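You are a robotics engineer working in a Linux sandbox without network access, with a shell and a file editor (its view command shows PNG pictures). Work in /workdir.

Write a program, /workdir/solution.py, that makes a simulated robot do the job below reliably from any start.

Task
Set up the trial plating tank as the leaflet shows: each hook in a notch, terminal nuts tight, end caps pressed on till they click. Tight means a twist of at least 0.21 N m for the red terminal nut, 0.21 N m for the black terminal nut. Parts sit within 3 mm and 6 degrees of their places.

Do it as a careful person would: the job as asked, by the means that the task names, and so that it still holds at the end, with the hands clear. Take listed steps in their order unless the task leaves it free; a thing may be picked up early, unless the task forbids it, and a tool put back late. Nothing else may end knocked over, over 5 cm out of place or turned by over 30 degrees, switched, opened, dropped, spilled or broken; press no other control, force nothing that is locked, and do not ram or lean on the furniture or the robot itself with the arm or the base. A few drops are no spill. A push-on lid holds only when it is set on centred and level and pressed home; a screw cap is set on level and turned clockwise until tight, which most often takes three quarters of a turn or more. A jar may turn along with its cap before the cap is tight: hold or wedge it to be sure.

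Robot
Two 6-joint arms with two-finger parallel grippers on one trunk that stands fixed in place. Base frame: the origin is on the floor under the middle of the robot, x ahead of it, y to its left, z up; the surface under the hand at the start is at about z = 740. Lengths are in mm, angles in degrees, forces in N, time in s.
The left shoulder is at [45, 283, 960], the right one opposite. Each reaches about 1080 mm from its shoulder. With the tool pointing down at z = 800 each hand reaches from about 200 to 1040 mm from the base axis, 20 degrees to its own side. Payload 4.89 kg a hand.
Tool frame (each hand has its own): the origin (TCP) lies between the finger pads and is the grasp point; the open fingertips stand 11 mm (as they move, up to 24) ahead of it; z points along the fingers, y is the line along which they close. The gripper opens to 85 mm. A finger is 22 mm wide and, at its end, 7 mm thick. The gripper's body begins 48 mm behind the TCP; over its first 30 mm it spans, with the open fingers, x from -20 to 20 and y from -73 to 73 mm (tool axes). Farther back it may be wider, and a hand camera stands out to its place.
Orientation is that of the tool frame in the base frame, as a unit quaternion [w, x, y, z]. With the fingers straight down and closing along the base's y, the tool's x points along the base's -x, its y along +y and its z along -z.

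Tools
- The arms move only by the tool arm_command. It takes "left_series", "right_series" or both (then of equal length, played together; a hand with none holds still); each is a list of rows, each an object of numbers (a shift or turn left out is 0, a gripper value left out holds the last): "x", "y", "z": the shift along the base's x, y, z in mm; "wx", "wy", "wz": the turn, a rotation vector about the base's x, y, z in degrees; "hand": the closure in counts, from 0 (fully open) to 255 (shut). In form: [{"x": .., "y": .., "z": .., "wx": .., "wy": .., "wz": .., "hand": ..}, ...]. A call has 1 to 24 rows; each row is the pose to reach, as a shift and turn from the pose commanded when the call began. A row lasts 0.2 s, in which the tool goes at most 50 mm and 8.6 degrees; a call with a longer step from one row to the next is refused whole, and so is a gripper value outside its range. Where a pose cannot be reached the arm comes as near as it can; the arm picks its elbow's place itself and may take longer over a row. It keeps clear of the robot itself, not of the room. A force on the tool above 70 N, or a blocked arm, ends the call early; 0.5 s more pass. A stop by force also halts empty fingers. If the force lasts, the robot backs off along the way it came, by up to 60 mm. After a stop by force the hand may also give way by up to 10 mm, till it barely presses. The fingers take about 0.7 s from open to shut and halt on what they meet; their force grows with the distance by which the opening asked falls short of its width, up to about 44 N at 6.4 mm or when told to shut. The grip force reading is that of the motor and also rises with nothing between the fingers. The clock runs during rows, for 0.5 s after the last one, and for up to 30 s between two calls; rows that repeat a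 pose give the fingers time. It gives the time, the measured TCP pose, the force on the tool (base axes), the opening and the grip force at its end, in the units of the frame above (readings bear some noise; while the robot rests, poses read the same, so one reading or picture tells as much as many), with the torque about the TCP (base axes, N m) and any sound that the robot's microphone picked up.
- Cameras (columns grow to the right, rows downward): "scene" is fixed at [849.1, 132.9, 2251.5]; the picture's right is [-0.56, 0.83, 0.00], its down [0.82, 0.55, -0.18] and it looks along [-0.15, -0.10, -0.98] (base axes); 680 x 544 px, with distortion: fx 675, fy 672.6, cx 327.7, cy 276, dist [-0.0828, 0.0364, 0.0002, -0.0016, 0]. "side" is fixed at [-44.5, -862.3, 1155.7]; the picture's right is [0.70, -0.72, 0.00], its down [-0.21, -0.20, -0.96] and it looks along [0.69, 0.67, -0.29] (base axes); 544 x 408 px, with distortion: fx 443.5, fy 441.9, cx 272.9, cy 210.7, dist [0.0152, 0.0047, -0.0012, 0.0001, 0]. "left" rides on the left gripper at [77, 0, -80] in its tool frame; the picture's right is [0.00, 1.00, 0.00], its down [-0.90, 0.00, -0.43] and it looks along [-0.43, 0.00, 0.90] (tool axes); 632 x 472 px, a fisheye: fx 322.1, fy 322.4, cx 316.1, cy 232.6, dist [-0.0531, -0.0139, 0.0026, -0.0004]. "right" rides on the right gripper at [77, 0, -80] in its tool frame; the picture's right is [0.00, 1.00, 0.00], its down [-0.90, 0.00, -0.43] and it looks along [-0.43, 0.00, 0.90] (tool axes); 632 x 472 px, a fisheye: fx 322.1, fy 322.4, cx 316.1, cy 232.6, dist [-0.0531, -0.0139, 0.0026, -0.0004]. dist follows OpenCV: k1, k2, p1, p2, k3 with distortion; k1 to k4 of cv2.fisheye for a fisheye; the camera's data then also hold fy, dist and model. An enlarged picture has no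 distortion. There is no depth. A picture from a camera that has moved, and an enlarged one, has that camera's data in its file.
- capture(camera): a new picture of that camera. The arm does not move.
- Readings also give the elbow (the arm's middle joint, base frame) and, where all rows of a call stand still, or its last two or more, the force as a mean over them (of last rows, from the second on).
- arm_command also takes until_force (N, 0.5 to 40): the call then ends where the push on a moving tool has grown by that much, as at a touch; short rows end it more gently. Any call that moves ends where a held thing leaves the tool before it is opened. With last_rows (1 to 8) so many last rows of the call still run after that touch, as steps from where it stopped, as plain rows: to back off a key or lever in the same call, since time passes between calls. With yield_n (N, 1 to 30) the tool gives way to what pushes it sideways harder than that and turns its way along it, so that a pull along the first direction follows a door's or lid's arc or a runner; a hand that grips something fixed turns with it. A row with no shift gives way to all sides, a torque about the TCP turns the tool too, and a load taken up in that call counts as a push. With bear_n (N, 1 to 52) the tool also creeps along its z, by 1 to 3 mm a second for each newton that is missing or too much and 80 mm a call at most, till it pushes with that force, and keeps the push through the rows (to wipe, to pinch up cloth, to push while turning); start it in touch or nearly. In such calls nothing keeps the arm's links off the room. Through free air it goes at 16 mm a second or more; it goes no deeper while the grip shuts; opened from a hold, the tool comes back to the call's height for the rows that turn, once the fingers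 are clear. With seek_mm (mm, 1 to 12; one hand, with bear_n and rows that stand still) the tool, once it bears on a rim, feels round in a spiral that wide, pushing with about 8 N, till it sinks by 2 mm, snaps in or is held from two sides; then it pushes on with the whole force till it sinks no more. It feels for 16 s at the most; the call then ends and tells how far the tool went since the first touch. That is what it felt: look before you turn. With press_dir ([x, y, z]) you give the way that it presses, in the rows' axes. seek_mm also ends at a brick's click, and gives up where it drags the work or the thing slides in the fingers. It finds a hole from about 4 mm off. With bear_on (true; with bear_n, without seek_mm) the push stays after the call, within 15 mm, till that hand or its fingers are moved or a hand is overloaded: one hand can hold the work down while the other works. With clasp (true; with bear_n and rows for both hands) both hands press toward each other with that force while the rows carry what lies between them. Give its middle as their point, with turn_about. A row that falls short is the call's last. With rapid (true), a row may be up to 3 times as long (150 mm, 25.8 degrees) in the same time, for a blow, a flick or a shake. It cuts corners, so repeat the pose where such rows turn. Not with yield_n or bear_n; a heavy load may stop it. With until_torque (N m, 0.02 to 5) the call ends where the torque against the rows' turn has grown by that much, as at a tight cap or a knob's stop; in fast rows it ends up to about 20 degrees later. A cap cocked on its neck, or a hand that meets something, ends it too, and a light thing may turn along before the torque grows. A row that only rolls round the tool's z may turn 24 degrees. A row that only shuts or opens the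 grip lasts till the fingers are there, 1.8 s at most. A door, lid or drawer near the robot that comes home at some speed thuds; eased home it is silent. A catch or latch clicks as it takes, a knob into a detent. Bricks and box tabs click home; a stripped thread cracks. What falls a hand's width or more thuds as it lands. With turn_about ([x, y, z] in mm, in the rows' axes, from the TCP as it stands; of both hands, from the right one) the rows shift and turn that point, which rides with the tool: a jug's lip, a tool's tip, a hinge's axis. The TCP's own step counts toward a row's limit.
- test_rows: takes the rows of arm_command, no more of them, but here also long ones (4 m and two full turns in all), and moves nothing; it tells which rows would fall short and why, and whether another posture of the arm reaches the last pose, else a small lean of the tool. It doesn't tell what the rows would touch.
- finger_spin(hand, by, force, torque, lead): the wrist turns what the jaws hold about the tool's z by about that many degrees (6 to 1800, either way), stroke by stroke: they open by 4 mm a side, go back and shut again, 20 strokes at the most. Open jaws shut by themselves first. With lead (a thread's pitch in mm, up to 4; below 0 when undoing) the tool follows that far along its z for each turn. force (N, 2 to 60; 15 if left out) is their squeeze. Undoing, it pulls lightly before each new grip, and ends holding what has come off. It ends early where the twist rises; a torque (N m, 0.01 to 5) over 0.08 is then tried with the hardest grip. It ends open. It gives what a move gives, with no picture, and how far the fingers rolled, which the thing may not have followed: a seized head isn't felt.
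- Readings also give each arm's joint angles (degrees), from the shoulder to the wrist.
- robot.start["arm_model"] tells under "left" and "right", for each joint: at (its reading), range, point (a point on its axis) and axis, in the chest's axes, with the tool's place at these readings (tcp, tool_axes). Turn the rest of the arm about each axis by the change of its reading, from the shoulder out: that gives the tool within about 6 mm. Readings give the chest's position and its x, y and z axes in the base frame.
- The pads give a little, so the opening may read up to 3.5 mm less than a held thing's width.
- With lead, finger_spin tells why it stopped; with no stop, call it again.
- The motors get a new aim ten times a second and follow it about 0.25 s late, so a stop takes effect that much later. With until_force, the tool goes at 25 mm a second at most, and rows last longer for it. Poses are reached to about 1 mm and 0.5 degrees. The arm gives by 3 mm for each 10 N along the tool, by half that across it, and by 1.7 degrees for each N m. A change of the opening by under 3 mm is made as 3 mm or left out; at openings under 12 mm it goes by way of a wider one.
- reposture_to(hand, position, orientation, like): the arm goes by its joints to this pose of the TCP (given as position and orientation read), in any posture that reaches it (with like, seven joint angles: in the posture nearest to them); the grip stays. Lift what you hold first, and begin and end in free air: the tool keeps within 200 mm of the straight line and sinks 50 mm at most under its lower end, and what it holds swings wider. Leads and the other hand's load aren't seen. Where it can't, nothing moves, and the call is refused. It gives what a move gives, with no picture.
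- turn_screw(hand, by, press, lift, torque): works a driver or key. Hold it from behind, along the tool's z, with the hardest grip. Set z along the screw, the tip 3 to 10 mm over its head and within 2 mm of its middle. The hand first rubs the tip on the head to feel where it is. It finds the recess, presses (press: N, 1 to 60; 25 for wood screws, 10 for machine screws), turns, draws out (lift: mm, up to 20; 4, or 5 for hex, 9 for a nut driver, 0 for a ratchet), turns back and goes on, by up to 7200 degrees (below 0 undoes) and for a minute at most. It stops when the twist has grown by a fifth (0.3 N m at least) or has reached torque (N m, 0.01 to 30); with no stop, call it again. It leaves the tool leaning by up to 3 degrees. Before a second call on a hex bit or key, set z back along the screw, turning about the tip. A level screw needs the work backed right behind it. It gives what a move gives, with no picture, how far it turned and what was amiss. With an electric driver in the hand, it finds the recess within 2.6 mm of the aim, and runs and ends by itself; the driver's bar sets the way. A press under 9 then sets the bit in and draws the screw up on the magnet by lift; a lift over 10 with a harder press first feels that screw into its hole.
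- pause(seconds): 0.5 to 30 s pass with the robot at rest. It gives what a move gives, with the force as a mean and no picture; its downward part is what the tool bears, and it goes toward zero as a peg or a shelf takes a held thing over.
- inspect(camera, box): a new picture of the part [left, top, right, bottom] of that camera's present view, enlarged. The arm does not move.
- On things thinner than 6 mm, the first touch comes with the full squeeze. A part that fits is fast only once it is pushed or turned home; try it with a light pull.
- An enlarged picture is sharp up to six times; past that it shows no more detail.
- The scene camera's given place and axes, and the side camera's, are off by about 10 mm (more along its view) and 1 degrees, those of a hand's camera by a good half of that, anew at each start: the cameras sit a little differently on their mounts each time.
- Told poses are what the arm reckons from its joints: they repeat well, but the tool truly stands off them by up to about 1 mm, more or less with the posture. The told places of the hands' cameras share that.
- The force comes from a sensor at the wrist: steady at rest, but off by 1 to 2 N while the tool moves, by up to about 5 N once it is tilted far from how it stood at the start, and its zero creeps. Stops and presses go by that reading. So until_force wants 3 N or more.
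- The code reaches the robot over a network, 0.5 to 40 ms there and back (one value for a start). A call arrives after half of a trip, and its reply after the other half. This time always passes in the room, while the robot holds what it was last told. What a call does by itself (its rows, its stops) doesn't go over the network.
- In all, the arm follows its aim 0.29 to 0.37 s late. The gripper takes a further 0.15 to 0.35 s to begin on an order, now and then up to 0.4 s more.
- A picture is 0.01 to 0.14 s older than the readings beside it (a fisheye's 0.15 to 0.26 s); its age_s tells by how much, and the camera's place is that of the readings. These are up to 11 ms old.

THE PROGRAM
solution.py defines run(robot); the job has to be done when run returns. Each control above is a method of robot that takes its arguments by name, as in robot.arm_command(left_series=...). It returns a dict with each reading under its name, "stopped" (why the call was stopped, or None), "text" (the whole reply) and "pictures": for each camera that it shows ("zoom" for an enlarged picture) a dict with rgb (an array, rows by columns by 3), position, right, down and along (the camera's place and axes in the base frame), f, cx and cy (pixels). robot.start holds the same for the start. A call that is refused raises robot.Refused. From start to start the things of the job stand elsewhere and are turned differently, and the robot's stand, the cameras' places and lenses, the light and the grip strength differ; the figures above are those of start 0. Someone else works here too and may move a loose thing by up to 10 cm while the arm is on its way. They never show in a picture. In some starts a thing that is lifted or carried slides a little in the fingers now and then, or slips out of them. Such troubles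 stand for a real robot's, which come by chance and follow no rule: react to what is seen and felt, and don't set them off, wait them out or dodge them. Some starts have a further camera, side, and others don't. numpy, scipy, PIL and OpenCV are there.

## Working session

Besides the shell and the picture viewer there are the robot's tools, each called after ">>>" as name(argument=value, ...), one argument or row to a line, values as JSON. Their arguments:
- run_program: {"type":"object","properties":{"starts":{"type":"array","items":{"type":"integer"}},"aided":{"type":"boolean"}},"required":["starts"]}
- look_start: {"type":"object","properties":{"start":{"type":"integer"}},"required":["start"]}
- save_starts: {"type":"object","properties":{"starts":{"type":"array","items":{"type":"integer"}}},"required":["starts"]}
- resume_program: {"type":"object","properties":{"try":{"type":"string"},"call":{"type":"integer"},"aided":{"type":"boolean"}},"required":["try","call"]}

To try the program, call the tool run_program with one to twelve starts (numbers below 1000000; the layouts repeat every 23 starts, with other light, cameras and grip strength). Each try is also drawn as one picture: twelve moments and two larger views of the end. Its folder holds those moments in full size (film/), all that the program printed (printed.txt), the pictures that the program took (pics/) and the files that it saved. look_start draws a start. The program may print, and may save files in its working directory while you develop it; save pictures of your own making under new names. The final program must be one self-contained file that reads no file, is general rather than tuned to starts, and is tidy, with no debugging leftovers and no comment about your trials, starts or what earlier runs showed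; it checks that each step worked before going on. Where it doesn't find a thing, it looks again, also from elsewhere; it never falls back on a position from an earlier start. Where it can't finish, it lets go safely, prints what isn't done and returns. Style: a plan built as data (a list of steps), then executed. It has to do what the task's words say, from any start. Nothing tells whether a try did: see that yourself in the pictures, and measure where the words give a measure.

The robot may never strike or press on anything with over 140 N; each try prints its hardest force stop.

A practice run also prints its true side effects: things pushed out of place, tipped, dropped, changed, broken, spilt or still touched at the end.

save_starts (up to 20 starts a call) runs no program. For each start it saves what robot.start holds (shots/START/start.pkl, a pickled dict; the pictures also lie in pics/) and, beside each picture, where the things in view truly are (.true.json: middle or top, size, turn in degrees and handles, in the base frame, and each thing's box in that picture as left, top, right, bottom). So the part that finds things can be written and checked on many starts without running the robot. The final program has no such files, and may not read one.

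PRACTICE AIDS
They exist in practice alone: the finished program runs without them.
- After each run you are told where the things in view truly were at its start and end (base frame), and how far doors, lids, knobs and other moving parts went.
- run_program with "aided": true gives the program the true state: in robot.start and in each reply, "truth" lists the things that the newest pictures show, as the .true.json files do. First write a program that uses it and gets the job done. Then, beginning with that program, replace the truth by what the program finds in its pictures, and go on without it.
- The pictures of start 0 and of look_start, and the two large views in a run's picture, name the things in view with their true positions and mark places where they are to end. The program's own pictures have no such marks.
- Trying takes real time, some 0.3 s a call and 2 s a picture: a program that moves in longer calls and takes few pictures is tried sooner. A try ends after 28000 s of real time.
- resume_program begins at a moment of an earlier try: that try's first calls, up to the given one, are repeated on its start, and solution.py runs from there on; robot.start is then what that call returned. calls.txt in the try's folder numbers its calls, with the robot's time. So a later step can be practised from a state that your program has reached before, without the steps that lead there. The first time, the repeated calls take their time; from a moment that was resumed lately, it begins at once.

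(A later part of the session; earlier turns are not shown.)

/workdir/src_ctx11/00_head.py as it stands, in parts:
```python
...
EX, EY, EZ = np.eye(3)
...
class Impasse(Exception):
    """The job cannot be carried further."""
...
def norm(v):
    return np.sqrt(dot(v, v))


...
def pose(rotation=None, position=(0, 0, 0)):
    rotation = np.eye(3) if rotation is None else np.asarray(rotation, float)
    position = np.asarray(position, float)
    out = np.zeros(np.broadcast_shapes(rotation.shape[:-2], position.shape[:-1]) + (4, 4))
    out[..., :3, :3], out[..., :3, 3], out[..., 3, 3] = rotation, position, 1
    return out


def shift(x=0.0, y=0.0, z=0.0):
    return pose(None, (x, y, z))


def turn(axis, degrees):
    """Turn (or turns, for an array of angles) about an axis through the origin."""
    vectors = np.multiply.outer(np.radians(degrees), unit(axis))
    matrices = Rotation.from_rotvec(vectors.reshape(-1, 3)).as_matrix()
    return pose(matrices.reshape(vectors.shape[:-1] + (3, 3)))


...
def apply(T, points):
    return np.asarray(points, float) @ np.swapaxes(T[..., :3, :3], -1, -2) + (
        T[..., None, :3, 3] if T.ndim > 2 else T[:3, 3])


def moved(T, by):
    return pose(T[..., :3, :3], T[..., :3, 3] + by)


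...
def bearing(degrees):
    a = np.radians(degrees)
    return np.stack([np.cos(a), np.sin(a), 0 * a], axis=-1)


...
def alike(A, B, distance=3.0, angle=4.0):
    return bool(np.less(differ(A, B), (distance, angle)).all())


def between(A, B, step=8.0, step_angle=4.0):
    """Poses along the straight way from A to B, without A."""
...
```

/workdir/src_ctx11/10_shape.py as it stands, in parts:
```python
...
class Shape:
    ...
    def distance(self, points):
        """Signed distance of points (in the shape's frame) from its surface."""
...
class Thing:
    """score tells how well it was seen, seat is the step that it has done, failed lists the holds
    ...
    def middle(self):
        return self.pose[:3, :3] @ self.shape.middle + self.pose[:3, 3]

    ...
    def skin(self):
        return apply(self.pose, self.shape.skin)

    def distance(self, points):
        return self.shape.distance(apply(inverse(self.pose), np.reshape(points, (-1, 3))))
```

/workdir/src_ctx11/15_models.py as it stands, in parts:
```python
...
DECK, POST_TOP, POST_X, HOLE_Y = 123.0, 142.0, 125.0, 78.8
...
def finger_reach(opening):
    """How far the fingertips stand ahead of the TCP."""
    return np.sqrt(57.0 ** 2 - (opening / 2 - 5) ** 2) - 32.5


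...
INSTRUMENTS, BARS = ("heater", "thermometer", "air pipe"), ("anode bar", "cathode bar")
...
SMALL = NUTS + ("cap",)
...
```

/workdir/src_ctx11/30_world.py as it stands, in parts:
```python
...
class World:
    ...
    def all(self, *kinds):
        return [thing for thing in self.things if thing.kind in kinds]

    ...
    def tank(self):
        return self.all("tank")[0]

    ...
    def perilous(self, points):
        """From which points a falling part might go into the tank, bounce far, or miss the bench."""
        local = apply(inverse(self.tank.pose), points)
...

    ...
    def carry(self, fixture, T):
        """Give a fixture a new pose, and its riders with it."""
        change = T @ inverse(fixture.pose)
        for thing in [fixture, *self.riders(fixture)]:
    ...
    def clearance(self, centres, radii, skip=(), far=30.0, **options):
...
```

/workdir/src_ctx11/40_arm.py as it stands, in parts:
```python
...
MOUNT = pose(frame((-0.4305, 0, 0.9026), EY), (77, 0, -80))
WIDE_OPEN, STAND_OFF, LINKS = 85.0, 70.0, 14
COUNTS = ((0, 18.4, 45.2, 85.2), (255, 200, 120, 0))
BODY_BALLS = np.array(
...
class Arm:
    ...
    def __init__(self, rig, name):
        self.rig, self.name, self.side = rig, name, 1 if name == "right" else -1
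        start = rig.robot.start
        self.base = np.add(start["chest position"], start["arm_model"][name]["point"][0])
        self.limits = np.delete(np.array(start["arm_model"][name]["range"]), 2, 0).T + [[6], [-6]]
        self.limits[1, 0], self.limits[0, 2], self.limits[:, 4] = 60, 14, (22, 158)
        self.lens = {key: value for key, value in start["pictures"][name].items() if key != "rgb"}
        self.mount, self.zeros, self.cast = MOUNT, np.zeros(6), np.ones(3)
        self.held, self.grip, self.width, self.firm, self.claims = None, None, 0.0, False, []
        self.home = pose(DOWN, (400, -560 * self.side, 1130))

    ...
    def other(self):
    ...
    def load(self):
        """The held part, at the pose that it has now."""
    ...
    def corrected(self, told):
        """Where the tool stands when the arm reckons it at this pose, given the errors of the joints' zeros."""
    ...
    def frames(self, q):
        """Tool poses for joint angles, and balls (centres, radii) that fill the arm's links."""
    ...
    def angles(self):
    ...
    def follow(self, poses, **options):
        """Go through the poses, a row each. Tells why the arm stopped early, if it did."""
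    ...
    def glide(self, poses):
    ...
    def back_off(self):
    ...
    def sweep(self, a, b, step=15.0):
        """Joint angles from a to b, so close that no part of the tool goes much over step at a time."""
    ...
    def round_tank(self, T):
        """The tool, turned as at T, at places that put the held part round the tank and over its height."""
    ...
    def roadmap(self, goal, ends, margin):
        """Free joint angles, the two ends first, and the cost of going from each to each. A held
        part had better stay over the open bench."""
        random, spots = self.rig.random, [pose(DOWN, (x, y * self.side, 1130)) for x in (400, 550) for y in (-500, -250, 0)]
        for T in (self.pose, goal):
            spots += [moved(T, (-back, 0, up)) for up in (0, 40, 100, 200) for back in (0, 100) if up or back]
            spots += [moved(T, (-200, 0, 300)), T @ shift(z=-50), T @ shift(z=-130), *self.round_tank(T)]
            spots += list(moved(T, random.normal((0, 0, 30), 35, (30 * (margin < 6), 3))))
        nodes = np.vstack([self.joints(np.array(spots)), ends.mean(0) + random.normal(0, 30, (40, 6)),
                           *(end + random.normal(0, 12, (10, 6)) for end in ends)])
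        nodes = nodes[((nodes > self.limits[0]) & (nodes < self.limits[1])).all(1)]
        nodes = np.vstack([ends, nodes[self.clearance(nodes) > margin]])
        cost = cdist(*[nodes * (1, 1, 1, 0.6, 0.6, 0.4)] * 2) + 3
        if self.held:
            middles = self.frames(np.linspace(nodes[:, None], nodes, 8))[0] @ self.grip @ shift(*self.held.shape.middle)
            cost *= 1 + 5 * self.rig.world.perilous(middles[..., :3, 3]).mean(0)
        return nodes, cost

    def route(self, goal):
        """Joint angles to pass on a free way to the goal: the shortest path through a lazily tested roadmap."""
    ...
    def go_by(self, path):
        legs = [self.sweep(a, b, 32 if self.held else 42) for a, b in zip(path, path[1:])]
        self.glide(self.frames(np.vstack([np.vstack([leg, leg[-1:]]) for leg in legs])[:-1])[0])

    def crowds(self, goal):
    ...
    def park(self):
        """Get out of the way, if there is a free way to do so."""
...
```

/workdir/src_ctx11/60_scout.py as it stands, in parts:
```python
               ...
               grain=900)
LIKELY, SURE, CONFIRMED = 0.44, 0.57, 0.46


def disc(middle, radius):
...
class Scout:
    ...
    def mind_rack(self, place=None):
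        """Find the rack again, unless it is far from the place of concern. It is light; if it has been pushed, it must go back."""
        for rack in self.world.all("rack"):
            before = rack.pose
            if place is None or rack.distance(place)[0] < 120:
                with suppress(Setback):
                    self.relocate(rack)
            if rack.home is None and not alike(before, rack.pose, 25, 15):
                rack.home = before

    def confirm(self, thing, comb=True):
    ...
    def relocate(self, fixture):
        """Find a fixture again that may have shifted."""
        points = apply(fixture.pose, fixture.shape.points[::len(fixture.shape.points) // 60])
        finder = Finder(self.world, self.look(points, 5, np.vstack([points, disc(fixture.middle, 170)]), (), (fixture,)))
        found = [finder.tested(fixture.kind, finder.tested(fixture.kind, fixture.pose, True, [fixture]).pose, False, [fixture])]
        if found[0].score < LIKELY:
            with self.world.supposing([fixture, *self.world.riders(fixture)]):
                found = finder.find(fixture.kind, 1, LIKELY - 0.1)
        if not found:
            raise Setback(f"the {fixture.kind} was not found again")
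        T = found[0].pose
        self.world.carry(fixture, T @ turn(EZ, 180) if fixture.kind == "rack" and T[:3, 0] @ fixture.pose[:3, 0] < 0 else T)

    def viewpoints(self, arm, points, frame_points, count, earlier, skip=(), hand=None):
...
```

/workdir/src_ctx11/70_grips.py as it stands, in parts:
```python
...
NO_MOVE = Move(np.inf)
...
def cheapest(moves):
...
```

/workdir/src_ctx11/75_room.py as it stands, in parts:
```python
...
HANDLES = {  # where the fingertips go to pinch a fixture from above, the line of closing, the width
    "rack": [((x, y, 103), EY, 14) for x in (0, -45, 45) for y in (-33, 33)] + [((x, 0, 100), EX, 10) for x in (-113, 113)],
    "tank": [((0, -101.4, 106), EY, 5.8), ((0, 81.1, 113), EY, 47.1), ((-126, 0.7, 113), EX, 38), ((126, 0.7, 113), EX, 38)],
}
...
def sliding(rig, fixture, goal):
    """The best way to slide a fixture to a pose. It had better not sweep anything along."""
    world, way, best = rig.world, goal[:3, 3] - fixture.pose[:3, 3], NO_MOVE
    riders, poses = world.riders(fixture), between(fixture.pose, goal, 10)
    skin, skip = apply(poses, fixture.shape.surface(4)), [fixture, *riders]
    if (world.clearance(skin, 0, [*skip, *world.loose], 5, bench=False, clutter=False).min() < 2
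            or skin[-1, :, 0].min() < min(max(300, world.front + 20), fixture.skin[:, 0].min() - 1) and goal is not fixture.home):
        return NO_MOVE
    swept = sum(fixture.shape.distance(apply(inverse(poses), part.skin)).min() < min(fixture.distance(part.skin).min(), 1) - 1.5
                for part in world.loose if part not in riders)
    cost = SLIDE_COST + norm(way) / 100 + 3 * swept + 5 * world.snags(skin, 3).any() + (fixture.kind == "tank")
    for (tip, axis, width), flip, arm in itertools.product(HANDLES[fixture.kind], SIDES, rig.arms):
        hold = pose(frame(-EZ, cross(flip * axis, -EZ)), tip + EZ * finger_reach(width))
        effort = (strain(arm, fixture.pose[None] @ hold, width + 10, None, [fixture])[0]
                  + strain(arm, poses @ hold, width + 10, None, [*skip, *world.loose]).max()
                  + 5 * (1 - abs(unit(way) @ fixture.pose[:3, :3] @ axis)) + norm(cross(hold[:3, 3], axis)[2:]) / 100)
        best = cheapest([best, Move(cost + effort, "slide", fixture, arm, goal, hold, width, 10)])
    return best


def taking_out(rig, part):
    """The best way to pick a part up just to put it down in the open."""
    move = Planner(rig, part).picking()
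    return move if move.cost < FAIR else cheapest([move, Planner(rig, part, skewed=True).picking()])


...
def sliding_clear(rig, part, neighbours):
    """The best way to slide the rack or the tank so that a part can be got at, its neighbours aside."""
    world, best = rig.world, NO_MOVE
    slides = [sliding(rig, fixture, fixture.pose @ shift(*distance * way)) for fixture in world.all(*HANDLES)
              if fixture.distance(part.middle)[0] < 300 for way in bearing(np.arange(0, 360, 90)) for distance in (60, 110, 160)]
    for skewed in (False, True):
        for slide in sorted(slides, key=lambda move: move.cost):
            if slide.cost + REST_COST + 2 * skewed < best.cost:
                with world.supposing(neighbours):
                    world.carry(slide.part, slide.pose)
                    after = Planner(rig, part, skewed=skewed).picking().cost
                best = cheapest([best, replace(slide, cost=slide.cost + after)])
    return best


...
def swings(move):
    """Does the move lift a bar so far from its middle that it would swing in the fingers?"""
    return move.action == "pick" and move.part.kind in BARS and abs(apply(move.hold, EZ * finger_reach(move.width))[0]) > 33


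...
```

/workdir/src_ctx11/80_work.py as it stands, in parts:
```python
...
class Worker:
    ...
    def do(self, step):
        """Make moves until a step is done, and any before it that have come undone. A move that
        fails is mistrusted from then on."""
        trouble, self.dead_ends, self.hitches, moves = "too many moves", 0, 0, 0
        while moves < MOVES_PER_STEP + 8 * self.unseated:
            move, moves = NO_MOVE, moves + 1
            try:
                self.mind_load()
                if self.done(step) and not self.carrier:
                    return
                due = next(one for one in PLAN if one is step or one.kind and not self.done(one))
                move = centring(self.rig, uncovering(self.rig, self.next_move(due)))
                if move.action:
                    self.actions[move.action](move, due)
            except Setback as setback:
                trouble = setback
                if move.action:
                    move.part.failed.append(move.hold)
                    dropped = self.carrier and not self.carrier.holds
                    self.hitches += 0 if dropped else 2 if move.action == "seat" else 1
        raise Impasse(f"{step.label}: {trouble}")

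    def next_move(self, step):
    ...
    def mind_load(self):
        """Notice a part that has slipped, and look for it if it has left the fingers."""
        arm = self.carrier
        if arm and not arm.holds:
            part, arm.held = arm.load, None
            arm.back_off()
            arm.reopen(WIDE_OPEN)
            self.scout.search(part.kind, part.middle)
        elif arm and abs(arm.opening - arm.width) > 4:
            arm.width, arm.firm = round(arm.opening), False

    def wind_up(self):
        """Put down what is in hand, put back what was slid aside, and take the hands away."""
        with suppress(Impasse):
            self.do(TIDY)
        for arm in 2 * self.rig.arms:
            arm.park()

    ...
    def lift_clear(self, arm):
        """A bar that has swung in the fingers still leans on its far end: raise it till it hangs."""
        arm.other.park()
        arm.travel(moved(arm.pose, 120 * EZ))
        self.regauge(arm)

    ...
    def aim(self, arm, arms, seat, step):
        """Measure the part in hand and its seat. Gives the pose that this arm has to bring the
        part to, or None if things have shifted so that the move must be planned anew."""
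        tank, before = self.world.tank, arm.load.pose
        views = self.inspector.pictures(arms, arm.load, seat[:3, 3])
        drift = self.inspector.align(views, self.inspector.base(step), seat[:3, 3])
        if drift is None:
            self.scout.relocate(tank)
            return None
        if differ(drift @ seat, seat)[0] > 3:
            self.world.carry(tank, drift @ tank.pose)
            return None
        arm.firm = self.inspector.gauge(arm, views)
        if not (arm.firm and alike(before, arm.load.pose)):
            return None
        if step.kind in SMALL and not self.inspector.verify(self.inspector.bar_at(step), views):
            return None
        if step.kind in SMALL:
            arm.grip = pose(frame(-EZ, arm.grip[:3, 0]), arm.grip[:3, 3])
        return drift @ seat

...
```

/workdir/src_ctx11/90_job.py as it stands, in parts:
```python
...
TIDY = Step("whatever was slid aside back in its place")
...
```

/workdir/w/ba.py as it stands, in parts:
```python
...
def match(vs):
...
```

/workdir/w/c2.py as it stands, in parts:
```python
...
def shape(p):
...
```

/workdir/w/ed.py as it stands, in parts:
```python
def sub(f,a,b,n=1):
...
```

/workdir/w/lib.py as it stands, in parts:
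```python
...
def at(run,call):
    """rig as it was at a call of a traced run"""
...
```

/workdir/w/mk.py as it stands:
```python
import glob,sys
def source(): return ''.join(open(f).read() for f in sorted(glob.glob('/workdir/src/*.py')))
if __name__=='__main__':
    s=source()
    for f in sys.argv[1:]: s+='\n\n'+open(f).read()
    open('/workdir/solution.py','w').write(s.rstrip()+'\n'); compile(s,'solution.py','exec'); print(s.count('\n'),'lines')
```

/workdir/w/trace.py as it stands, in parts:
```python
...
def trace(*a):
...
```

```bash
cd /workdir && grep -n "perilous\|round_tank\|\.home\b\|mind_rack\|glide" src/*.py | cut -c1-170; sed -n 1,60p w/lib.py | cut -c1-220; grep -n "POST_TOP\b.*=\|DECK.*=\|HOVER.*=" src/*.py | head
```

```text
src/30_world.py:43:    def perilous(self, points):
src/40_arm.py:50:        self.home = pose(DOWN, (400, -560 * self.side, 1130))
src/40_arm.py:184:    def glide(self, poses):
src/40_arm.py:190:        self.glide(between(self.pose, T, step, 7))
src/40_arm.py:225:    def round_tank(self, T):
src/40_arm.py:240:            spots += [moved(T, (-200, 0, 300)), T @ shift(z=-50), T @ shift(z=-130), *self.round_tank(T)]
src/40_arm.py:249:            cost *= 1 + 5 * self.rig.world.perilous(middles[..., :3, 3]).mean(0)
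src/40_arm.py:283:        self.glide(self.frames(np.vstack([np.vstack([leg, leg[-1:]]) for leg in legs])[:-1])[0])
src/40_arm.py:290:        return max(self.miss(self.home)) < 10
src/40_arm.py:296:                self.go_by(self.route(self.home))
src/60_scout.py:181:        self.mind_rack()
src/60_scout.py:187:    def mind_rack(self, place=None):
src/60_scout.py:194:            if rack.home is None and not alike(before, rack.pose, 25, 15):
src/60_scout.py:195:                rack.home = before
src/70_grips.py:329:        room = [replace(thing, pose=thing.home).distance(cells) for thing in self.world.things if thing.home is not None]
src/75_room.py:18:            or skin[-1, :, 0].min() < min(max(300, world.front + 20), fixture.skin[:, 0].min() - 1) and goal is not fixture.home):
src/80_work.py:30:        return [thing for thing in self.world.things if thing.home is not None]
src/80_work.py:80:            return cheapest(sliding(self.rig, fixture, fixture.home) for fixture in self.displaced)
src/80_work.py:181:                self.scout.mind_rack(move.pose[:3, 3])
src/80_work.py:191:                self.scout.mind_rack(part.middle)
src/80_work.py:274:            fixture.home = fixture.pose if fixture.home is None else fixture.home
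src/80_work.py:283:        if alike(fixture.pose, fixture.home, 20, 10):
src/80_work.py:284:            fixture.home = None
src/90_job.py:40:            scout.mind_rack()
import glob,json,pickle,sys,time,os,types
sys.path.insert(0,'/workdir/w')
import mk
open('/workdir/w/_sol.py','w').write(mk.source())
from _sol import *
import _sol as sol
from sheet import sheet
np.set_printoptions(precision=2,suppress=True,linewidth=170)
def loadview(f,arm,pos,opening=85):
    j=json.load(open(f[:-3]+'json')); j['rgb']=cv2.imread(f)[:,:,::-1].copy(); v=View(j,arm.name,pose(frame(j['along'],j['right'])@MOUNT[:3,:3].T,pos),arm.cast); v.name=f
    v.blinds=[Thing('fingers',finger_shape(opening),None)]; arm.place(v); return v
def draw(v,things,others=(),crop=None,up=1):
    im=v.rgb[:,:,::-1].copy(); im=cv2.resize(im,None,fx=up,fy=up,interpolation=cv2.INTER_CUBIC); allp=[]
    for k,t in enumerate(things):
        p,_=visible_edges(t.shape,t.pose,v,[o for o in others if o is not t])
        px=(v.project(apply(t.pose,p))[0]+0.5)*up-0.5; allp+=list(px)
        for q in px: cv2.circle(im,tuple((q*16).astype(int)),20,[(255,0,255),(0,255,0),(255,128,0),(0,0,255)][k%4],-1,cv2.LINE_AA,4)
    if crop and allp:
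        a=np.array(allp); c=(a.min(0)+a.max(0))/2; h=int((a.max(0)-a.min(0)).max()/2*1.15+10)
        im=cv2.getRectSubPix(im,(2*h,2*h),tuple(map(float,c)))
    return im
def truth(s):
    seen={}
    for f in glob.glob(f'/workdir/shots/{s%23}/pics/*.true.json'):
        for th in json.load(open(f))['things']: seen[(th['name'],tuple(th['centre']))]=th
    return list(seen.values())
class FakeRobot:
    def __init__(s,k): s.start=pickle.load(open(f'/workdir/shots/{k%23}/start.pkl','rb'))
def startof(d): return int(d.rstrip('/').split('start')[-1])
def loadrun(d):
    """uncalibrated views of a survey run: rig, overview views, finger views"""
    rig=Rig(FakeRobot(startof(d))); fs=sorted(glob.glob(d+'/pics/*zoom.png'),key=lambda f:int(os.path.basename(f).split('_')[0]))
    if os.path.exists(d+'/log.json'): meta=json.load(open(d+'/log.json'))['views']
    else: meta=[dict(hand=m[0],tag='over',opening=85,pos=m[1][0]) for m in pickle.load(open(d+'/views.pkl','rb'))]
    out={}
    for f,m in zip(fs,meta):
        v=loadview(f,rig.arms[m['hand']=='left'],m['pos'],m['opening']); v.meta=m; out.setdefault(m['tag'],[]).append(v)
    return rig,out
def plot_lines(L,W,things=(),out='w/a.png',x=(330,1130),y=(-750,600),s=1.4,pts=None):
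    im=np.full((int((x[1]-x[0])*s),int((y[1]-y[0])*s),3),255,np.uint8)
    P=lambda X:(np.stack([y[1]-X[...,1],x[1]-X[...,0]],-1)*s*16).astype(int)
    for X,w in zip(L,W):
        c=cv2.applyColorMap(np.uint8([[np.clip((X[:,2].mean()-735)/160*255,0,255)]]),cv2.COLORMAP_TURBO)[0,0].tolist(); p=P(X)
        cv2.line(im,tuple(p[0]),tuple(p[1]),c,1,cv2.LINE_AA,4)
    if pts is not None:
        for p in P(pts): cv2.circle(im,tuple(p),16,(0,160,0),-1,cv2.LINE_AA,4)
    for t in things:
        for p in P(apply(t.pose,t.shape.points)): cv2.circle(im,tuple(p),10,(255,0,255),-1,cv2.LINE_AA,4)
        cv2.putText(im,'%s %.2f'%(t.kind[:7],t.score),tuple(P(t.middle)//16),0,0.4,(0,0,0),1)
    if out: cv2.imwrite(out,im)
    return im

def prepared(d):
    """calibrated overview with its lines (cached)"""
    rig,V=loadrun(d); views=V['over']
    if not os.path.exists(d+'/prep.pkl'):
        calibrate(rig.arms,views); L,W=raise_lines(views,BENCH); pickle.dump(([(a.mount,a.zeros) for a in rig.arms],L,W),open(d+'/prep.pkl','wb'))
    cal,L,W=pickle.load(open(d+'/prep.pkl','rb'))
    for a,c in zip(rig.arms,cal): a.mount,a.zeros=c
    for vs in V.values():
src/15_models.py:6:DECK, POST_TOP, POST_X, HOLE_Y = 123.0, 142.0, 125.0, 78.8
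src/70_grips.py:167:PASS_COST, REST_COST, HOVER = 2.0, 4.5, 25.0
```

```bash
cd /workdir && cat src/78_inspect.py
```

```text
# ---------------------------------------------------------------------------------------------
# Measuring parts in the fingers and in their seats
# ---------------------------------------------------------------------------------------------

ON_BENCH, LEVEL = (4, 4, 0.7, 1, 1, 5), (4, 4, 0.05, 0.01, 0.01, 1)
CLOSING_IN, PLAIN = (2, 1.2, 0.7, 0.5), 0.33


def some_points(thing, count=40):
    return apply(thing.pose, thing.shape.points[::max(1, len(thing.shape.points) // count)])


def slips(part, pads, views, others):
    """The likeliest poses that a part may have slid and swung to between the pads."""
    steps, thin = np.arange(-12, 13, 3), max(1, len(part.shape.points) // 60)
    shifts = np.array([(x, 0, z) for x in steps for z in steps if np.hypot(x, z) < 13]) @ pads[:3, :3].T
    swings = np.arange(-30, 31, 10) if part.kind in SMALL else np.arange(-60, 61, 4)
    swung, found = pads @ turn(EY, swings) @ inverse(pads) @ part.pose, np.zeros((len(swings), len(shifts)))
    for (k, T), view in itertools.product(enumerate(swung), views):
        points, tangents = visible_edges(part.shape, T, view, others, thin)
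        inner = view.holds(apply(T, points), 60)
        found[k] += np.nan_to_num(glance(points[inner], tangents[inner], moved(T, shifts), view, 1.8)) / (1 + 10 / (inner.sum() + 0.1))
    return distinct(moved(swung[:, None], shifts).reshape(-1, 4, 4)[np.argsort(-found.ravel())], part.shape, 4)


class Inspector:
    """A hand's own camera tells little along its line of sight, so the other hand's looks on from the side."""

    def __init__(self, rig, scout):
        self.rig, self.scout, self.world = rig, scout, rig.world

    def sight(self, arm, part):
        """Is a part still where it was seen? Mends its pose."""
        view = arm.picture(some_points(part), 30)
        T, tally = fit(part.shape, part.pose, [view], self.world.without(part), CLOSING_IN, ON_BENCH)
        there = support(tally) > PLAIN and norm(apply(T, part.shape.middle) - part.middle) < 3
        part.pose = rolled(part.kind, T, [view], self.world.without(part)) if there else part.pose
        return there

    def unshifted(self, arm):
        """Does the part sit in the fingers as it did, as far as the hand's own camera can tell?"""
        part, view = arm.load, arm.picture(some_points(arm.load), 30)
        T, tally = fit(part.shape, part.pose, [view], self.world.things, CLOSING_IN, (2, 0.7, 1, 1, 3, 1), arm.pose[:3, :3])
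        return support(tally) > 0.4 and alike(T, part.pose)

    def post_watcher(self, arm, spot=None):
        """Send the other arm to see the part in this one's hand, and a spot too. Gives the arms that see it."""
        points = frame_points = some_points(arm.load)
        if spot is not None:
            points, frame_points = (np.vstack([points, disc(spot + 2 * EZ, radius)]) for radius in (15, 50))
        own_eye = (arm.pose @ arm.mount)[:3, 3]
        for T in self.scout.viewpoints(arm.other, points, frame_points, 2, [own_eye], (), arm.hand)[0]:
            with suppress(Setback):
                arm.other.travel(T)
                return [arm, arm.other]
        arm.other.park()
        return [arm]

    def pictures(self, arms, part, spot=None):
        points = some_points(part) if spot is None else np.vstack([some_points(part), disc(spot, 45)])
        return [arm.picture(points, 30) for arm in arms]

    def gauge(self, arm, views, guesses=()):
        """Measure how the part sits in the fingers. Tells whether it was seen."""
        part, others, pads = arm.load, self.world.things, arm.pose @ shift(z=finger_reach(arm.width) - 5)
        slack = (4, 0.7, 4, 1.5, 3, 1.5) if part.kind in SMALL else (8, 1, 8, 10, 20, 10)
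        slack = slack if len(views) > 1 else (2, 0.7, 1, 1, 4, 1)
        mirrored = twins(part.kind, part.pose)[1:2] if part.kind in HANGERS and len(views) > 1 else ()
        found = [fit(part.shape, T, views, others, CLOSING_IN, slack, pads[:3, :3], pads[:3, 3])
                 for T in (part.pose, *guesses, *mirrored, *slips(part, pads, views, others))]
        scores = [support(tally) - 0.04 * bool(k) for k, (_, tally) in enumerate(found)]
        if max(scores) > PLAIN:
            arm.grip = inverse(arm.pose) @ rolled(part.kind, found[np.argmax(scores)][0], views, others)
        return max(scores) > PLAIN

    def bar_at(self, step):
        return next((bar for bar in self.world.all(*BARS) if bar.seat and bar.seat.place[1] == step.place[1]), None)

    def base(self, step):
        """What the seat of a step is measured from."""
        return step.kind in HANGERS and self.bar_at(step) or self.world.tank

    def align(self, views, base, spot):
        """Make the views agree with the first about where a base stands, round a spot. Gives how far
        that is from where it was thought to be, or None if it is not seen."""
        others = self.world.without(base) + [arm.load for arm in self.rig.arms if arm.held]
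        T, tally = fit(base.shape, base.pose, views, others, (2.5, 1.5, 0.8, 0.5), LEVEL, pivot=spot)
        if support(tally) < PLAIN:
            return None
        seen = [fit(base.shape, T, [view], others, CLOSING_IN[1:], (1, 1, 0.05, 0.01, 0.01, 0.1), pivot=spot)[0] for view in views]
        for view, its in zip(views, seen):
            view.pose = seen[0] @ inverse(its) @ view.pose
        return seen[0] @ inverse(base.pose)

    def sits(self, T, step):
        """Is this pose of a part well within what is allowed for the place of a step?"""
        local = inverse(self.world.tank.pose @ shift(*step.place)) @ T
        angle = angle_between(local[:3, 2], EZ) if len(step.turns) > 2 else min(differ(local, turn(EZ, a))[1] for a in step.turns)
        return norm(local[:3, 3]) < 2.6 and angle < 5

    def on_post(self, part, step):
        local = inverse(self.world.tank.pose @ shift(*step.place)) @ part.pose
        return norm(local[:2, 3]) < 3 and local[2, 3] < (4 if part.kind == "cap" else 10) and local[2, 2] > 0.99

    def shows_seated(self, part, views):
        drift = self.align(views, self.base(part.seat), part.pose[:3, 3])
        if drift is None:
            return False
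        T, tally = fit(part.shape, drift @ part.pose, views, self.world.without(part), CLOSING_IN, (3, 3, 3, 3, 3, 8),
                       pivot=part.pose[:3, 3])
        T = rolled(part.kind, T, views, self.world.without(part))
        return support(tally) > PLAIN - 0.05 and self.sits(inverse(drift) @ T, part.seat)

    def verify(self, part, views):
        """Is a part in its seat? Looks from further sides if these views leave a doubt; if amiss, it counts as loose."""
        if not self.shows_seated(part, views):
            frame_points = np.vstack([some_points(part), disc(part.pose[:3, 3], 50)])
            if not self.shows_seated(part, self.scout.look(some_points(part), 4, frame_points, (), (part,))):
                part.seat = None
                self.scout.confirm(part)
        return bool(part.seat)

    def review(self):
        """Check again all that merely hangs or stands in its seat."""
        parts = [part for part in self.world.all(*INSTRUMENTS, *HANGERS) if part.seat]
        tops = np.array([apply(part.pose, (0, 0, part.shape.bounds[1, 2])) for part in parts])
        views = self.scout.look(tops + EZ, 4, some_points(self.world.tank))
        for part in parts:
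            self.verify(part, views)
```

```bash
cd /workdir/w && cat > e_a.py <<'EOF'
from ed import sub
# 1 swings
sub('75_room','''    """Does the move lift a bar so far from its middle that it would swing in the fingers?"""
    return move.action == "pick" and move.part.kind in BARS and abs(apply(move.hold, EZ * finger_reach(move.width))[0]) > 33
''','''    """Does the move lift a bar so far from its middle, for the depth of its bite, that it would swing in the fingers?"""
    if move.action != "pick" or move.part.kind not in BARS:
        return False
    along, _, height = apply(move.hold, EZ * finger_reach(move.width))
    return abs(along) + 2 * max(height, 0) > 33
''')
# 2 guarded carry
sub('40_arm','''    def glide(self, poses):
        stopped = self.follow(poses)
''','''    def glide(self, poses, **options):
        stopped = self.follow(poses, **options)
''')
sub('40_arm','''        legs = [self.sweep(a, b, 32 if self.held else 42) for a, b in zip(path, path[1:])]
        self.glide(self.frames(np.vstack([np.vstack([leg, leg[-1:]]) for leg in legs])[:-1])[0])
''','''        """Follow a path of joint angles. A bar may swing in the fingers, so the arm feels its way with one."""
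        legs = [self.sweep(a, b, 32 if self.held else 42) for a, b in zip(path, path[1:])]
        poses = self.frames(np.vstack([np.vstack([leg, leg[-1:]]) for leg in legs])[:-1])[0]
        if not (self.held and self.held.kind in BARS):
            return self.glide(poses)
        poses = np.concatenate([self.pose[None], poses])
        try:
            self.glide(poses[1:], until_force=8)
        except Setback:
            reached, self.snagged = norm(poses[:, :3, 3] - self.pose[:3, 3]).argmin(), True
            self.follow(between(self.pose, poses[max(reached - 1, 0)]))
            raise
''')
sub('40_arm','''        self.held, self.grip, self.width, self.firm, self.claims = None, None, 0.0, False, []
''','''        self.held, self.grip, self.width, self.firm, self.snagged, self.claims = None, None, 0.0, False, False, []
''')
sub('80_work','''            part, arm.held = arm.load, None
            arm.back_off()
''','''            part, arm.held, arm.snagged = arm.load, None, False
            arm.back_off()
''')
sub('80_work','''        elif arm and abs(arm.opening - arm.width) > 4:
            arm.width, arm.firm = round(arm.opening), False
''','''        elif arm and abs(arm.opening - arm.width) > 4:
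            arm.width, arm.firm = round(arm.opening), False
        elif arm and arm.snagged:
            self.lift_clear(arm)
''')
sub('80_work','''        """A bar that has swung in the fingers still leans on its far end: raise it till it hangs."""
        arm.other.park()
''','''        """A bar that has swung in the fingers may lean on its far end: raise it till it hangs."""
        arm.snagged = False
        arm.other.park()
''')
# 3 home logic
sub('60_scout','''        """Find the rack again, unless it is far from the place of concern. It is light; if it has been pushed, it must go back."""
        for rack in self.world.all("rack"):
            before = rack.pose
            if place is None or rack.distance(place)[0] < 120:
                with suppress(Setback):
                    self.relocate(rack)
            if rack.home is None and not alike(before, rack.pose, 25, 15):
                rack.home = before
''','''        """The rack is light and easily pushed: find it again, unless it is far from the place of concern."""
        for rack in self.world.all("rack"):
            if place is None or rack.distance(place)[0] < 120:
                with suppress(Setback):
                    self.relocate(rack)
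''')
sub('60_scout','''        """Find a fixture again that may have shifted."""
''','''        """Find a fixture again that may have shifted. If it has been pushed far, it must go back."""
''')
sub('60_scout','''        T = found[0].pose
        self.world.carry(fixture, T @ turn(EZ, 180) if fixture.kind == "rack" and T[:3, 0] @ fixture.pose[:3, 0] < 0 else T)
''','''        before, T = fixture.pose, found[0].pose
        self.world.carry(fixture, T @ turn(EZ, 180) if fixture.kind == "rack" and T[:3, 0] @ before[:3, 0] < 0 else T)
        if fixture.home is None and not alike(before, fixture.pose, *IN_PLACE):
            fixture.home = before
''')
sub('60_scout','''LIKELY, SURE, CONFIRMED = 0.44, 0.57, 0.46
''','''LIKELY, SURE, CONFIRMED = 0.44, 0.57, 0.46
IN_PLACE = (30, 15)  # how far a fixture may be left shifted and turned
''')
sub('80_work','''        if alike(fixture.pose, fixture.home, 20, 10):
''','''        if alike(fixture.pose, fixture.home, *IN_PLACE):
''')
sub('80_work','''            self.scout.relocate(tank)
            return None
''','''            self.scout.relocate(tank)
            self.scout.mind_rack()
            return None
''')
sub('75_room','''    if (world.clearance(skin, 0, [*skip, *world.loose], 5, bench=False, clutter=False).min() < 2
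            or skin[-1, :, 0].min() < min(max(300, world.front + 20), fixture.skin[:, 0].min() - 1) and goal is not fixture.home):
        return NO_MOVE
''','''    if world.clearance(skin, 0, [*skip, *world.loose], 5, bench=False, clutter=False).min() < 2:
        return NO_MOVE
''')
sub('75_room','''def taking_out(rig, part):
''','''def returning(rig, fixture):
    """The best way to slide a fixture back to its place, or as near to it as can be."""
    moves = (sliding(rig, fixture, goal) for goal in (fixture.home, *moved(fixture.home, 20 * bearing(np.arange(0, 360, 45)))))
    return next((move for move in moves if move.action), NO_MOVE)


def taking_out(rig, part):
''')
sub('75_room','''    slides = [sliding(rig, fixture, fixture.pose @ shift(*distance * way)) for fixture in world.all(*HANDLES)
              if fixture.distance(part.middle)[0] < 300 for way in bearing(np.arange(0, 360, 90)) for distance in (60, 110, 160)]
''','''    goals = [(fixture, fixture.pose @ shift(*distance * way)) for fixture in world.all(*HANDLES)
             if fixture.distance(part.middle)[0] < 300 for way in bearing(np.arange(0, 360, 90)) for distance in (60, 110, 160)]
    slides = [sliding(rig, fixture, goal) for fixture, goal in goals
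              if apply(goal, fixture.shape.skin)[:, 0].min() > min(max(300, world.front + 20), fixture.skin[:, 0].min() - 1)]
''')
sub('80_work','''            return cheapest(sliding(self.rig, fixture, fixture.home) for fixture in self.displaced)
''','''            return cheapest(returning(self.rig, fixture) for fixture in self.displaced)
''')
sub('80_work','''                    self.actions[move.action](move, due)
            except''','''                    self.actions[move.action](move, due)
                elif due is TIDY:
                    return
            except''')
sub('80_work','''        raise Impasse(f"{step.label}: {trouble}")
''','''        if step.kind:
            raise Impasse(f"{step.label}: {trouble}")
''')
sub('80_work','''        with suppress(Impasse):
            self.do(TIDY)
''','''        self.do(TIDY)
''')
# 4 low carry
sub('40_arm','''    def round_tank(self, T):
        """The tool, turned as at T, at places that put the held part round the tank and over its height."""
        if not self.held:
            return []
        places = apply(self.rig.world.tank.pose, [(x, y, 0) for x in (-190, 0, 190) for y in (-180, -20, 140) if x or y != -20])
        part = Thing(self.held.kind, self.held.shape, T @ self.grip)
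        places[:, 2] = part.middle[2] + max(0, self.rig.world.top + POST_TOP + 45 - part.skin[:, 2].min())
        return moved(T, places - part.middle)
''','''    def round_tank(self, T):
        """The tool, turned as at T, at places that put the held part round the tank and over its
        height. For a small part there are low places too, also beside T."""
        if not self.held:
            return []
        world, part = self.rig.world, Thing(self.held.kind, self.held.shape, T @ self.grip)
        places = apply(world.tank.pose, [(x, y, 0) for x in (-190, 0, 190) for y in (-180, -20, 140) if x or y != -20])
        places[:, 2] = part.middle[2] + max(0, world.top + POST_TOP + 45 - part.skin[:, 2].min())
        if part.kind in SMALL:
            beside = part.middle + np.vstack([radius * bearing(np.arange(radius, radius + 360, 60)) for radius in (60, 110)])
            places = np.vstack([places, beside, np.vstack([places, beside]) * (1, 1, 0) + (world.top + LOW_CARRY) * EZ])
        return moved(T, places - part.middle)
''')
sub('40_arm','''        """Free joint angles, the two ends first, and the cost of going from each to each. A held
        part had better stay over the open bench."""''','''        """Free joint angles, the two ends first, and the cost of going from each to each. A held
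        part had better stay over the open bench, and a small one, which would bounce, low over it."""''')
sub('40_arm','''            middles = self.frames(np.linspace(nodes[:, None], nodes, 8))[0] @ self.grip @ shift(*self.held.shape.middle)
            cost *= 1 + 5 * self.rig.world.perilous(middles[..., :3, 3]).mean(0)
''','''            places = self.frames(np.linspace(nodes[:, None], nodes, 8))[0][..., :3, :] @ self.grip @ [*self.held.shape.middle, 1]
            fall = np.maximum(places[..., 2] - self.rig.world.top, LOW_CARRY) * (self.held.kind in SMALL)
            cost *= 1 + (5 * self.rig.world.perilous(places) + (fall / 110) ** 2).mean(0)
''')
sub('40_arm','''WIDE_OPEN, STAND_OFF, LINKS = 85.0, 70.0, 14
''','''WIDE_OPEN, STAND_OFF, LOW_CARRY, LINKS = 85.0, 70.0, 70.0, 14
''')
EOF
python3 e_a.py && cd .. && python3 w/lib.py; sed -n '60,200p' w/lib.py | grep -n "def " ; sed -n '/^def at(/,/^def /p' w/lib.py | cut -c1-250; cat w/q12.py | cut -c1-250; grep -n "skin" src/10_shape.py
```

```text
4:def load_things(rig,d,drop=()):
6:def replay(d,state='state'):
18:def compare(world,s):
26:def surveyof(s): return [d for d in sorted(glob.glob(f'/workdir/runs/01[12]_start{s}'))][-1]
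27:def keyof(start): return '%d_%d_%d'%(start['left_position'][0]*10,start['right_position'][1]*10,start['pictures']['scene']['position'][0]*10)
28:def world_of(s):
32:def place_arm(arm,T,opening=None):
35:def at(run,call):
45:    def mk(t): return Thing(t['kind'],SHAPES[t['kind']],t['pose'],t['score'],None if t['seat'] is None else PLAN[t['seat']],False,t['failed'],t['rests'],t['home'])
50:def world_run(d):
54:def latest():
def at(run,call):
    """rig as it was at a call of a traced run"""
    d=glob.glob('/workdir/runs/'+run)[0]; rig=Rig(FakeRobot(startof(d))); f=open(d+'/snaps.pkl','rb'); S=None
    while True:
        try: s=pickle.load(f)
        except EOFError: break
        if s['call']>call: break
        if 'things' in s: S=s
        last=s
    base=pickle.load(open(d+'/survey.pkl','rb')); rig.world.top=base['top']; rig.world.clutter=cKDTree(base['clutter'])
    def mk(t): return Thing(t['kind'],SHAPES[t['kind']],t['pose'],t['score'],None if t['seat'] is None else PLAN[t['seat']],False,t['failed'],t['rests'],t['home'])
    rig.world.things=[mk(t) for t in S['things']]; rig.readings=last['readings']
    for a,c,h in zip(rig.arms,base['cal'],last['arms']):
        a.mount,a.zeros=c; a.held=None if h[0] is None else mk(h[0]); a.grip,a.width,a.firm=h[1:]
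    return rig
def world_run(d):
import glob,re,numpy as np
out=[]
for f in sorted(glob.glob('/workdir/runs/02[2478]*/trace.txt')):
    cur=None; lastpick=None
    for l in open(f):
        m=re.match(r'\s*(\d+) c(\d+)',l)
        if not m: continue
        t=int(m.group(1))
        if '> pick' in l or '> hand_over' in l: 
            if cur: out.append(cur); cur=None
            lastpick=t
        if '> seat' in l or '> put_down' in l or '> hand_over' in l or '> pick' in l: act=l.split('>')[1].split()[0]; tact=t
        m=re.search(r'LOAD \w+ (\S+) \S+ <([a-z ]+) \[(.*?)\]',l)
        if m and float(m.group(1))<2: cur=[f.split('/')[-2],m.group(2),np.array(eval(m.group(3))),None,act,t-tact]
        m=re.search(r'= find \[<([a-z ]+) \[(.*?)\]',l)
        if m and cur and m.group(1)==cur[1]: cur[3]=np.array(eval(m.group(2)))
    if cur: out.append(cur)
import collections
K=collections.defaultdict(list)
for c in out: K[c[1].split()[-1]].append(c)
for k,v in K.items():
    print(k,len(v),' '.join('%s:%d>%s'%(c[4][0]+str(c[5]),c[2][2]-740,'LOST' if c[3] is None else int(np.hypot(*(c[3]-c[2])[:2]))) for c in sorted(v,key=lambda c:c[2][2])))
print(len(set(c[0] for c in out)),len(glob.glob('/workdir/runs/02[2478]*/trace.txt')))
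49:        self.skin, self.sparse_skin = self.surface(grain), self.surface(3 * grain)
143:    def skin(self):
144:        return apply(self.pose, self.shape.skin)
```

```bash
cd /workdir && export OMP_NUM_THREADS=1 OPENBLAS_NUM_THREADS=1 && cat > w/q13.py <<'EOF'
from lib import *
import re
for run in sys.argv[1:]:
    d=glob.glob('/workdir/runs/'+run)[0]
    L=open(d+'/trace.txt').read().split('\n'); seen=set()
    snaps=[]; f=open(d+'/snaps.pkl','rb')
    while True:
        try: snaps.append(pickle.load(f))
        except EOFError: break
    for i,l in enumerate(L):
        m=re.match(r'\s*\d+ c(\d+)\s+> seat seat (red nut|black nut|cap) (\w) .* at\[(.*?)\]',l)
        if not m: continue
        c=int(m.group(1)); rig=at(run,c); arm=next((a for a in rig.arms if a.held),None)
        if arm is None or arm.load.middle[2]>860: continue
        # goal: pose of this arm at the first later snapshot where the other arm moved or a pause came
        s=next(s for s in snaps if s['call']>c and s['name']=='pause'); R=Rotation.from_quat(s['readings'][arm.name+'_orientation'],scalar_first=True).as_matrix()
        goal=arm.corrected(pose(R,s['readings'][arm.name+'_position']))
        out=[]
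        for small in ((),SMALL):
            sol.SMALL=small; t=time.time()
            try: path=arm.route(goal)
            except Setback: out.append('none'); continue
            t=time.time()-t
            P=(arm.frames(np.vstack([arm.sweep(a,b,32) for a,b in zip(path,path[1:])]))[0]@arm.grip)[:,:3,3]; h=P[:,2]-rig.world.top
            out.append('n%2d rows%3d >110:%2d >150:%2d peril %2d %.1fs'%(len(path),len(P),(h>110).sum(),(h>150).sum(),rig.world.perilous(P).sum(),t))
        print(run[-2:],m.group(2)[:5].ljust(5),' | '.join(out))
EOF
cd w && python3 q13.py 028_start62 028_start67 028_start70 028_start74
```

```text
62 red n n 2 rows 15 >110:10 >150: 5 peril  0 0.1s | n 2 rows 15 >110:10 >150: 5 peril  0 0.2s
62 red n n 2 rows 14 >110: 8 >150: 3 peril  1 0.1s | n 2 rows 14 >110: 8 >150: 3 peril  1 0.1s
62 black n 2 rows 18 >110: 7 >150: 0 peril  0 0.1s | n 3 rows 22 >110: 2 >150: 0 peril  0 0.1s
62 black n 3 rows 13 >110:10 >150: 7 peril  1 0.1s | n 4 rows 17 >110: 5 >150: 3 peril  1 0.1s
62 black n 3 rows 18 >110:13 >150: 8 peril  1 0.1s | n 4 rows 22 >110: 5 >150: 3 peril  1 0.1s
62 red n n 2 rows 10 >110: 6 >150: 1 peril  0 0.0s | n 3 rows 13 >110: 2 >150: 1 peril  0 0.1s
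62 red n n 3 rows 30 >110:27 >150:23 peril  2 0.1s | n 5 rows 32 >110:10 >150: 6 peril  1 0.2s
62 cap   n 3 rows 25 >110:18 >150:11 peril  2 0.1s | n 4 rows 28 >110: 5 >150: 3 peril  1 0.1s
62 cap   n 4 rows 10 >110: 8 >150: 6 peril  1 0.1s | n 3 rows 11 >110: 4 >150: 2 peril  1 0.2s
62 cap   n 4 rows 32 >110:30 >150:28 peril  0 0.1s | n 6 rows 44 >110: 3 >150: 2 peril  0 0.2s
67 red n n 3 rows 17 >110:12 >150: 8 peril  1 0.1s | n 3 rows 16 >110:10 >150: 5 peril  1 0.1s
67 black n 4 rows 29 >110:27 >150:20 peril  8 0.1s | n 4 rows 29 >110:22 >150:17 peril  8 1.3s
67 red n n 3 rows 26 >110:22 >150:18 peril  2 0.1s | n 5 rows 35 >110:13 >150: 5 peril  1 0.2s
67 cap   n 4 rows 27 >110:11 >150: 7 peril  2 0.1s | n 5 rows 33 >110: 5 >150: 3 peril  1 0.2s
67 cap   n 4 rows 22 >110:20 >150:11 peril  1 0.1s | n 3 rows 21 >110:14 >150: 7 peril  1 0.2s
67 cap   n 4 rows 16 >110: 9 >150: 6 peril  1 0.1s | n 4 rows 17 >110: 8 >150: 4 peril  1 0.2s
70 red n n 3 rows 38 >110:18 >150: 4 peril  2 0.1s | n 4 rows 39 >110: 6 >150: 3 peril  1 0.1s
70 black n 3 rows  7 >110: 0 >150: 0 peril  0 0.1s | n 3 rows  8 >110: 0 >150: 0 peril  0 0.1s
70 black n 3 rows 34 >110:26 >150:17 peril  2 0.1s | n 5 rows 38 >110: 8 >150: 5 peril  1 0.2s
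70 cap   n 2 rows  6 >110: 0 >150: 0 peril  0 0.0s | n 2 rows  6 >110: 0 >150: 0 peril  0 0.1s
70 cap   n 5 rows 40 >110:38 >150:29 peril  2 0.1s | n 7 rows 44 >110: 5 >150: 3 peril  1 0.1s
70 cap   n 4 rows 32 >110:31 >150:21 peril  3 0.1s | n 4 rows 33 >110:16 >150: 7 peril  1 0.1s
70 cap   n 3 rows 28 >110:23 >150:17 peril  2 0.0s | n 5 rows 36 >110: 5 >150: 3 peril  1 0.2s
74 red n n 4 rows 12 >110:10 >150: 3 peril  3 0.1s | n 3 rows  9 >110: 7 >150: 3 peril  2 0.1s
74 black n 4 rows 26 >110:12 >150: 9 peril  2 0.1s | n 5 rows 33 >110:10 >150: 5 peril  1 0.2s
74 cap   n 4 rows 25 >110:24 >150:22 peril  3 0.1s | n 6 rows 37 >110: 5 >150: 3 peril  1 0.2s
74 cap   n 3 rows 21 >110:15 >150: 9 peril  1 0.1s | n 3 rows 20 >110:13 >150: 5 peril  1 0.1s
74 cap   n 3 rows 31 >110:26 >150:20 peril  2 0.0s | n 5 rows 35 >110: 5 >150: 3 peril  1 0.1s
```

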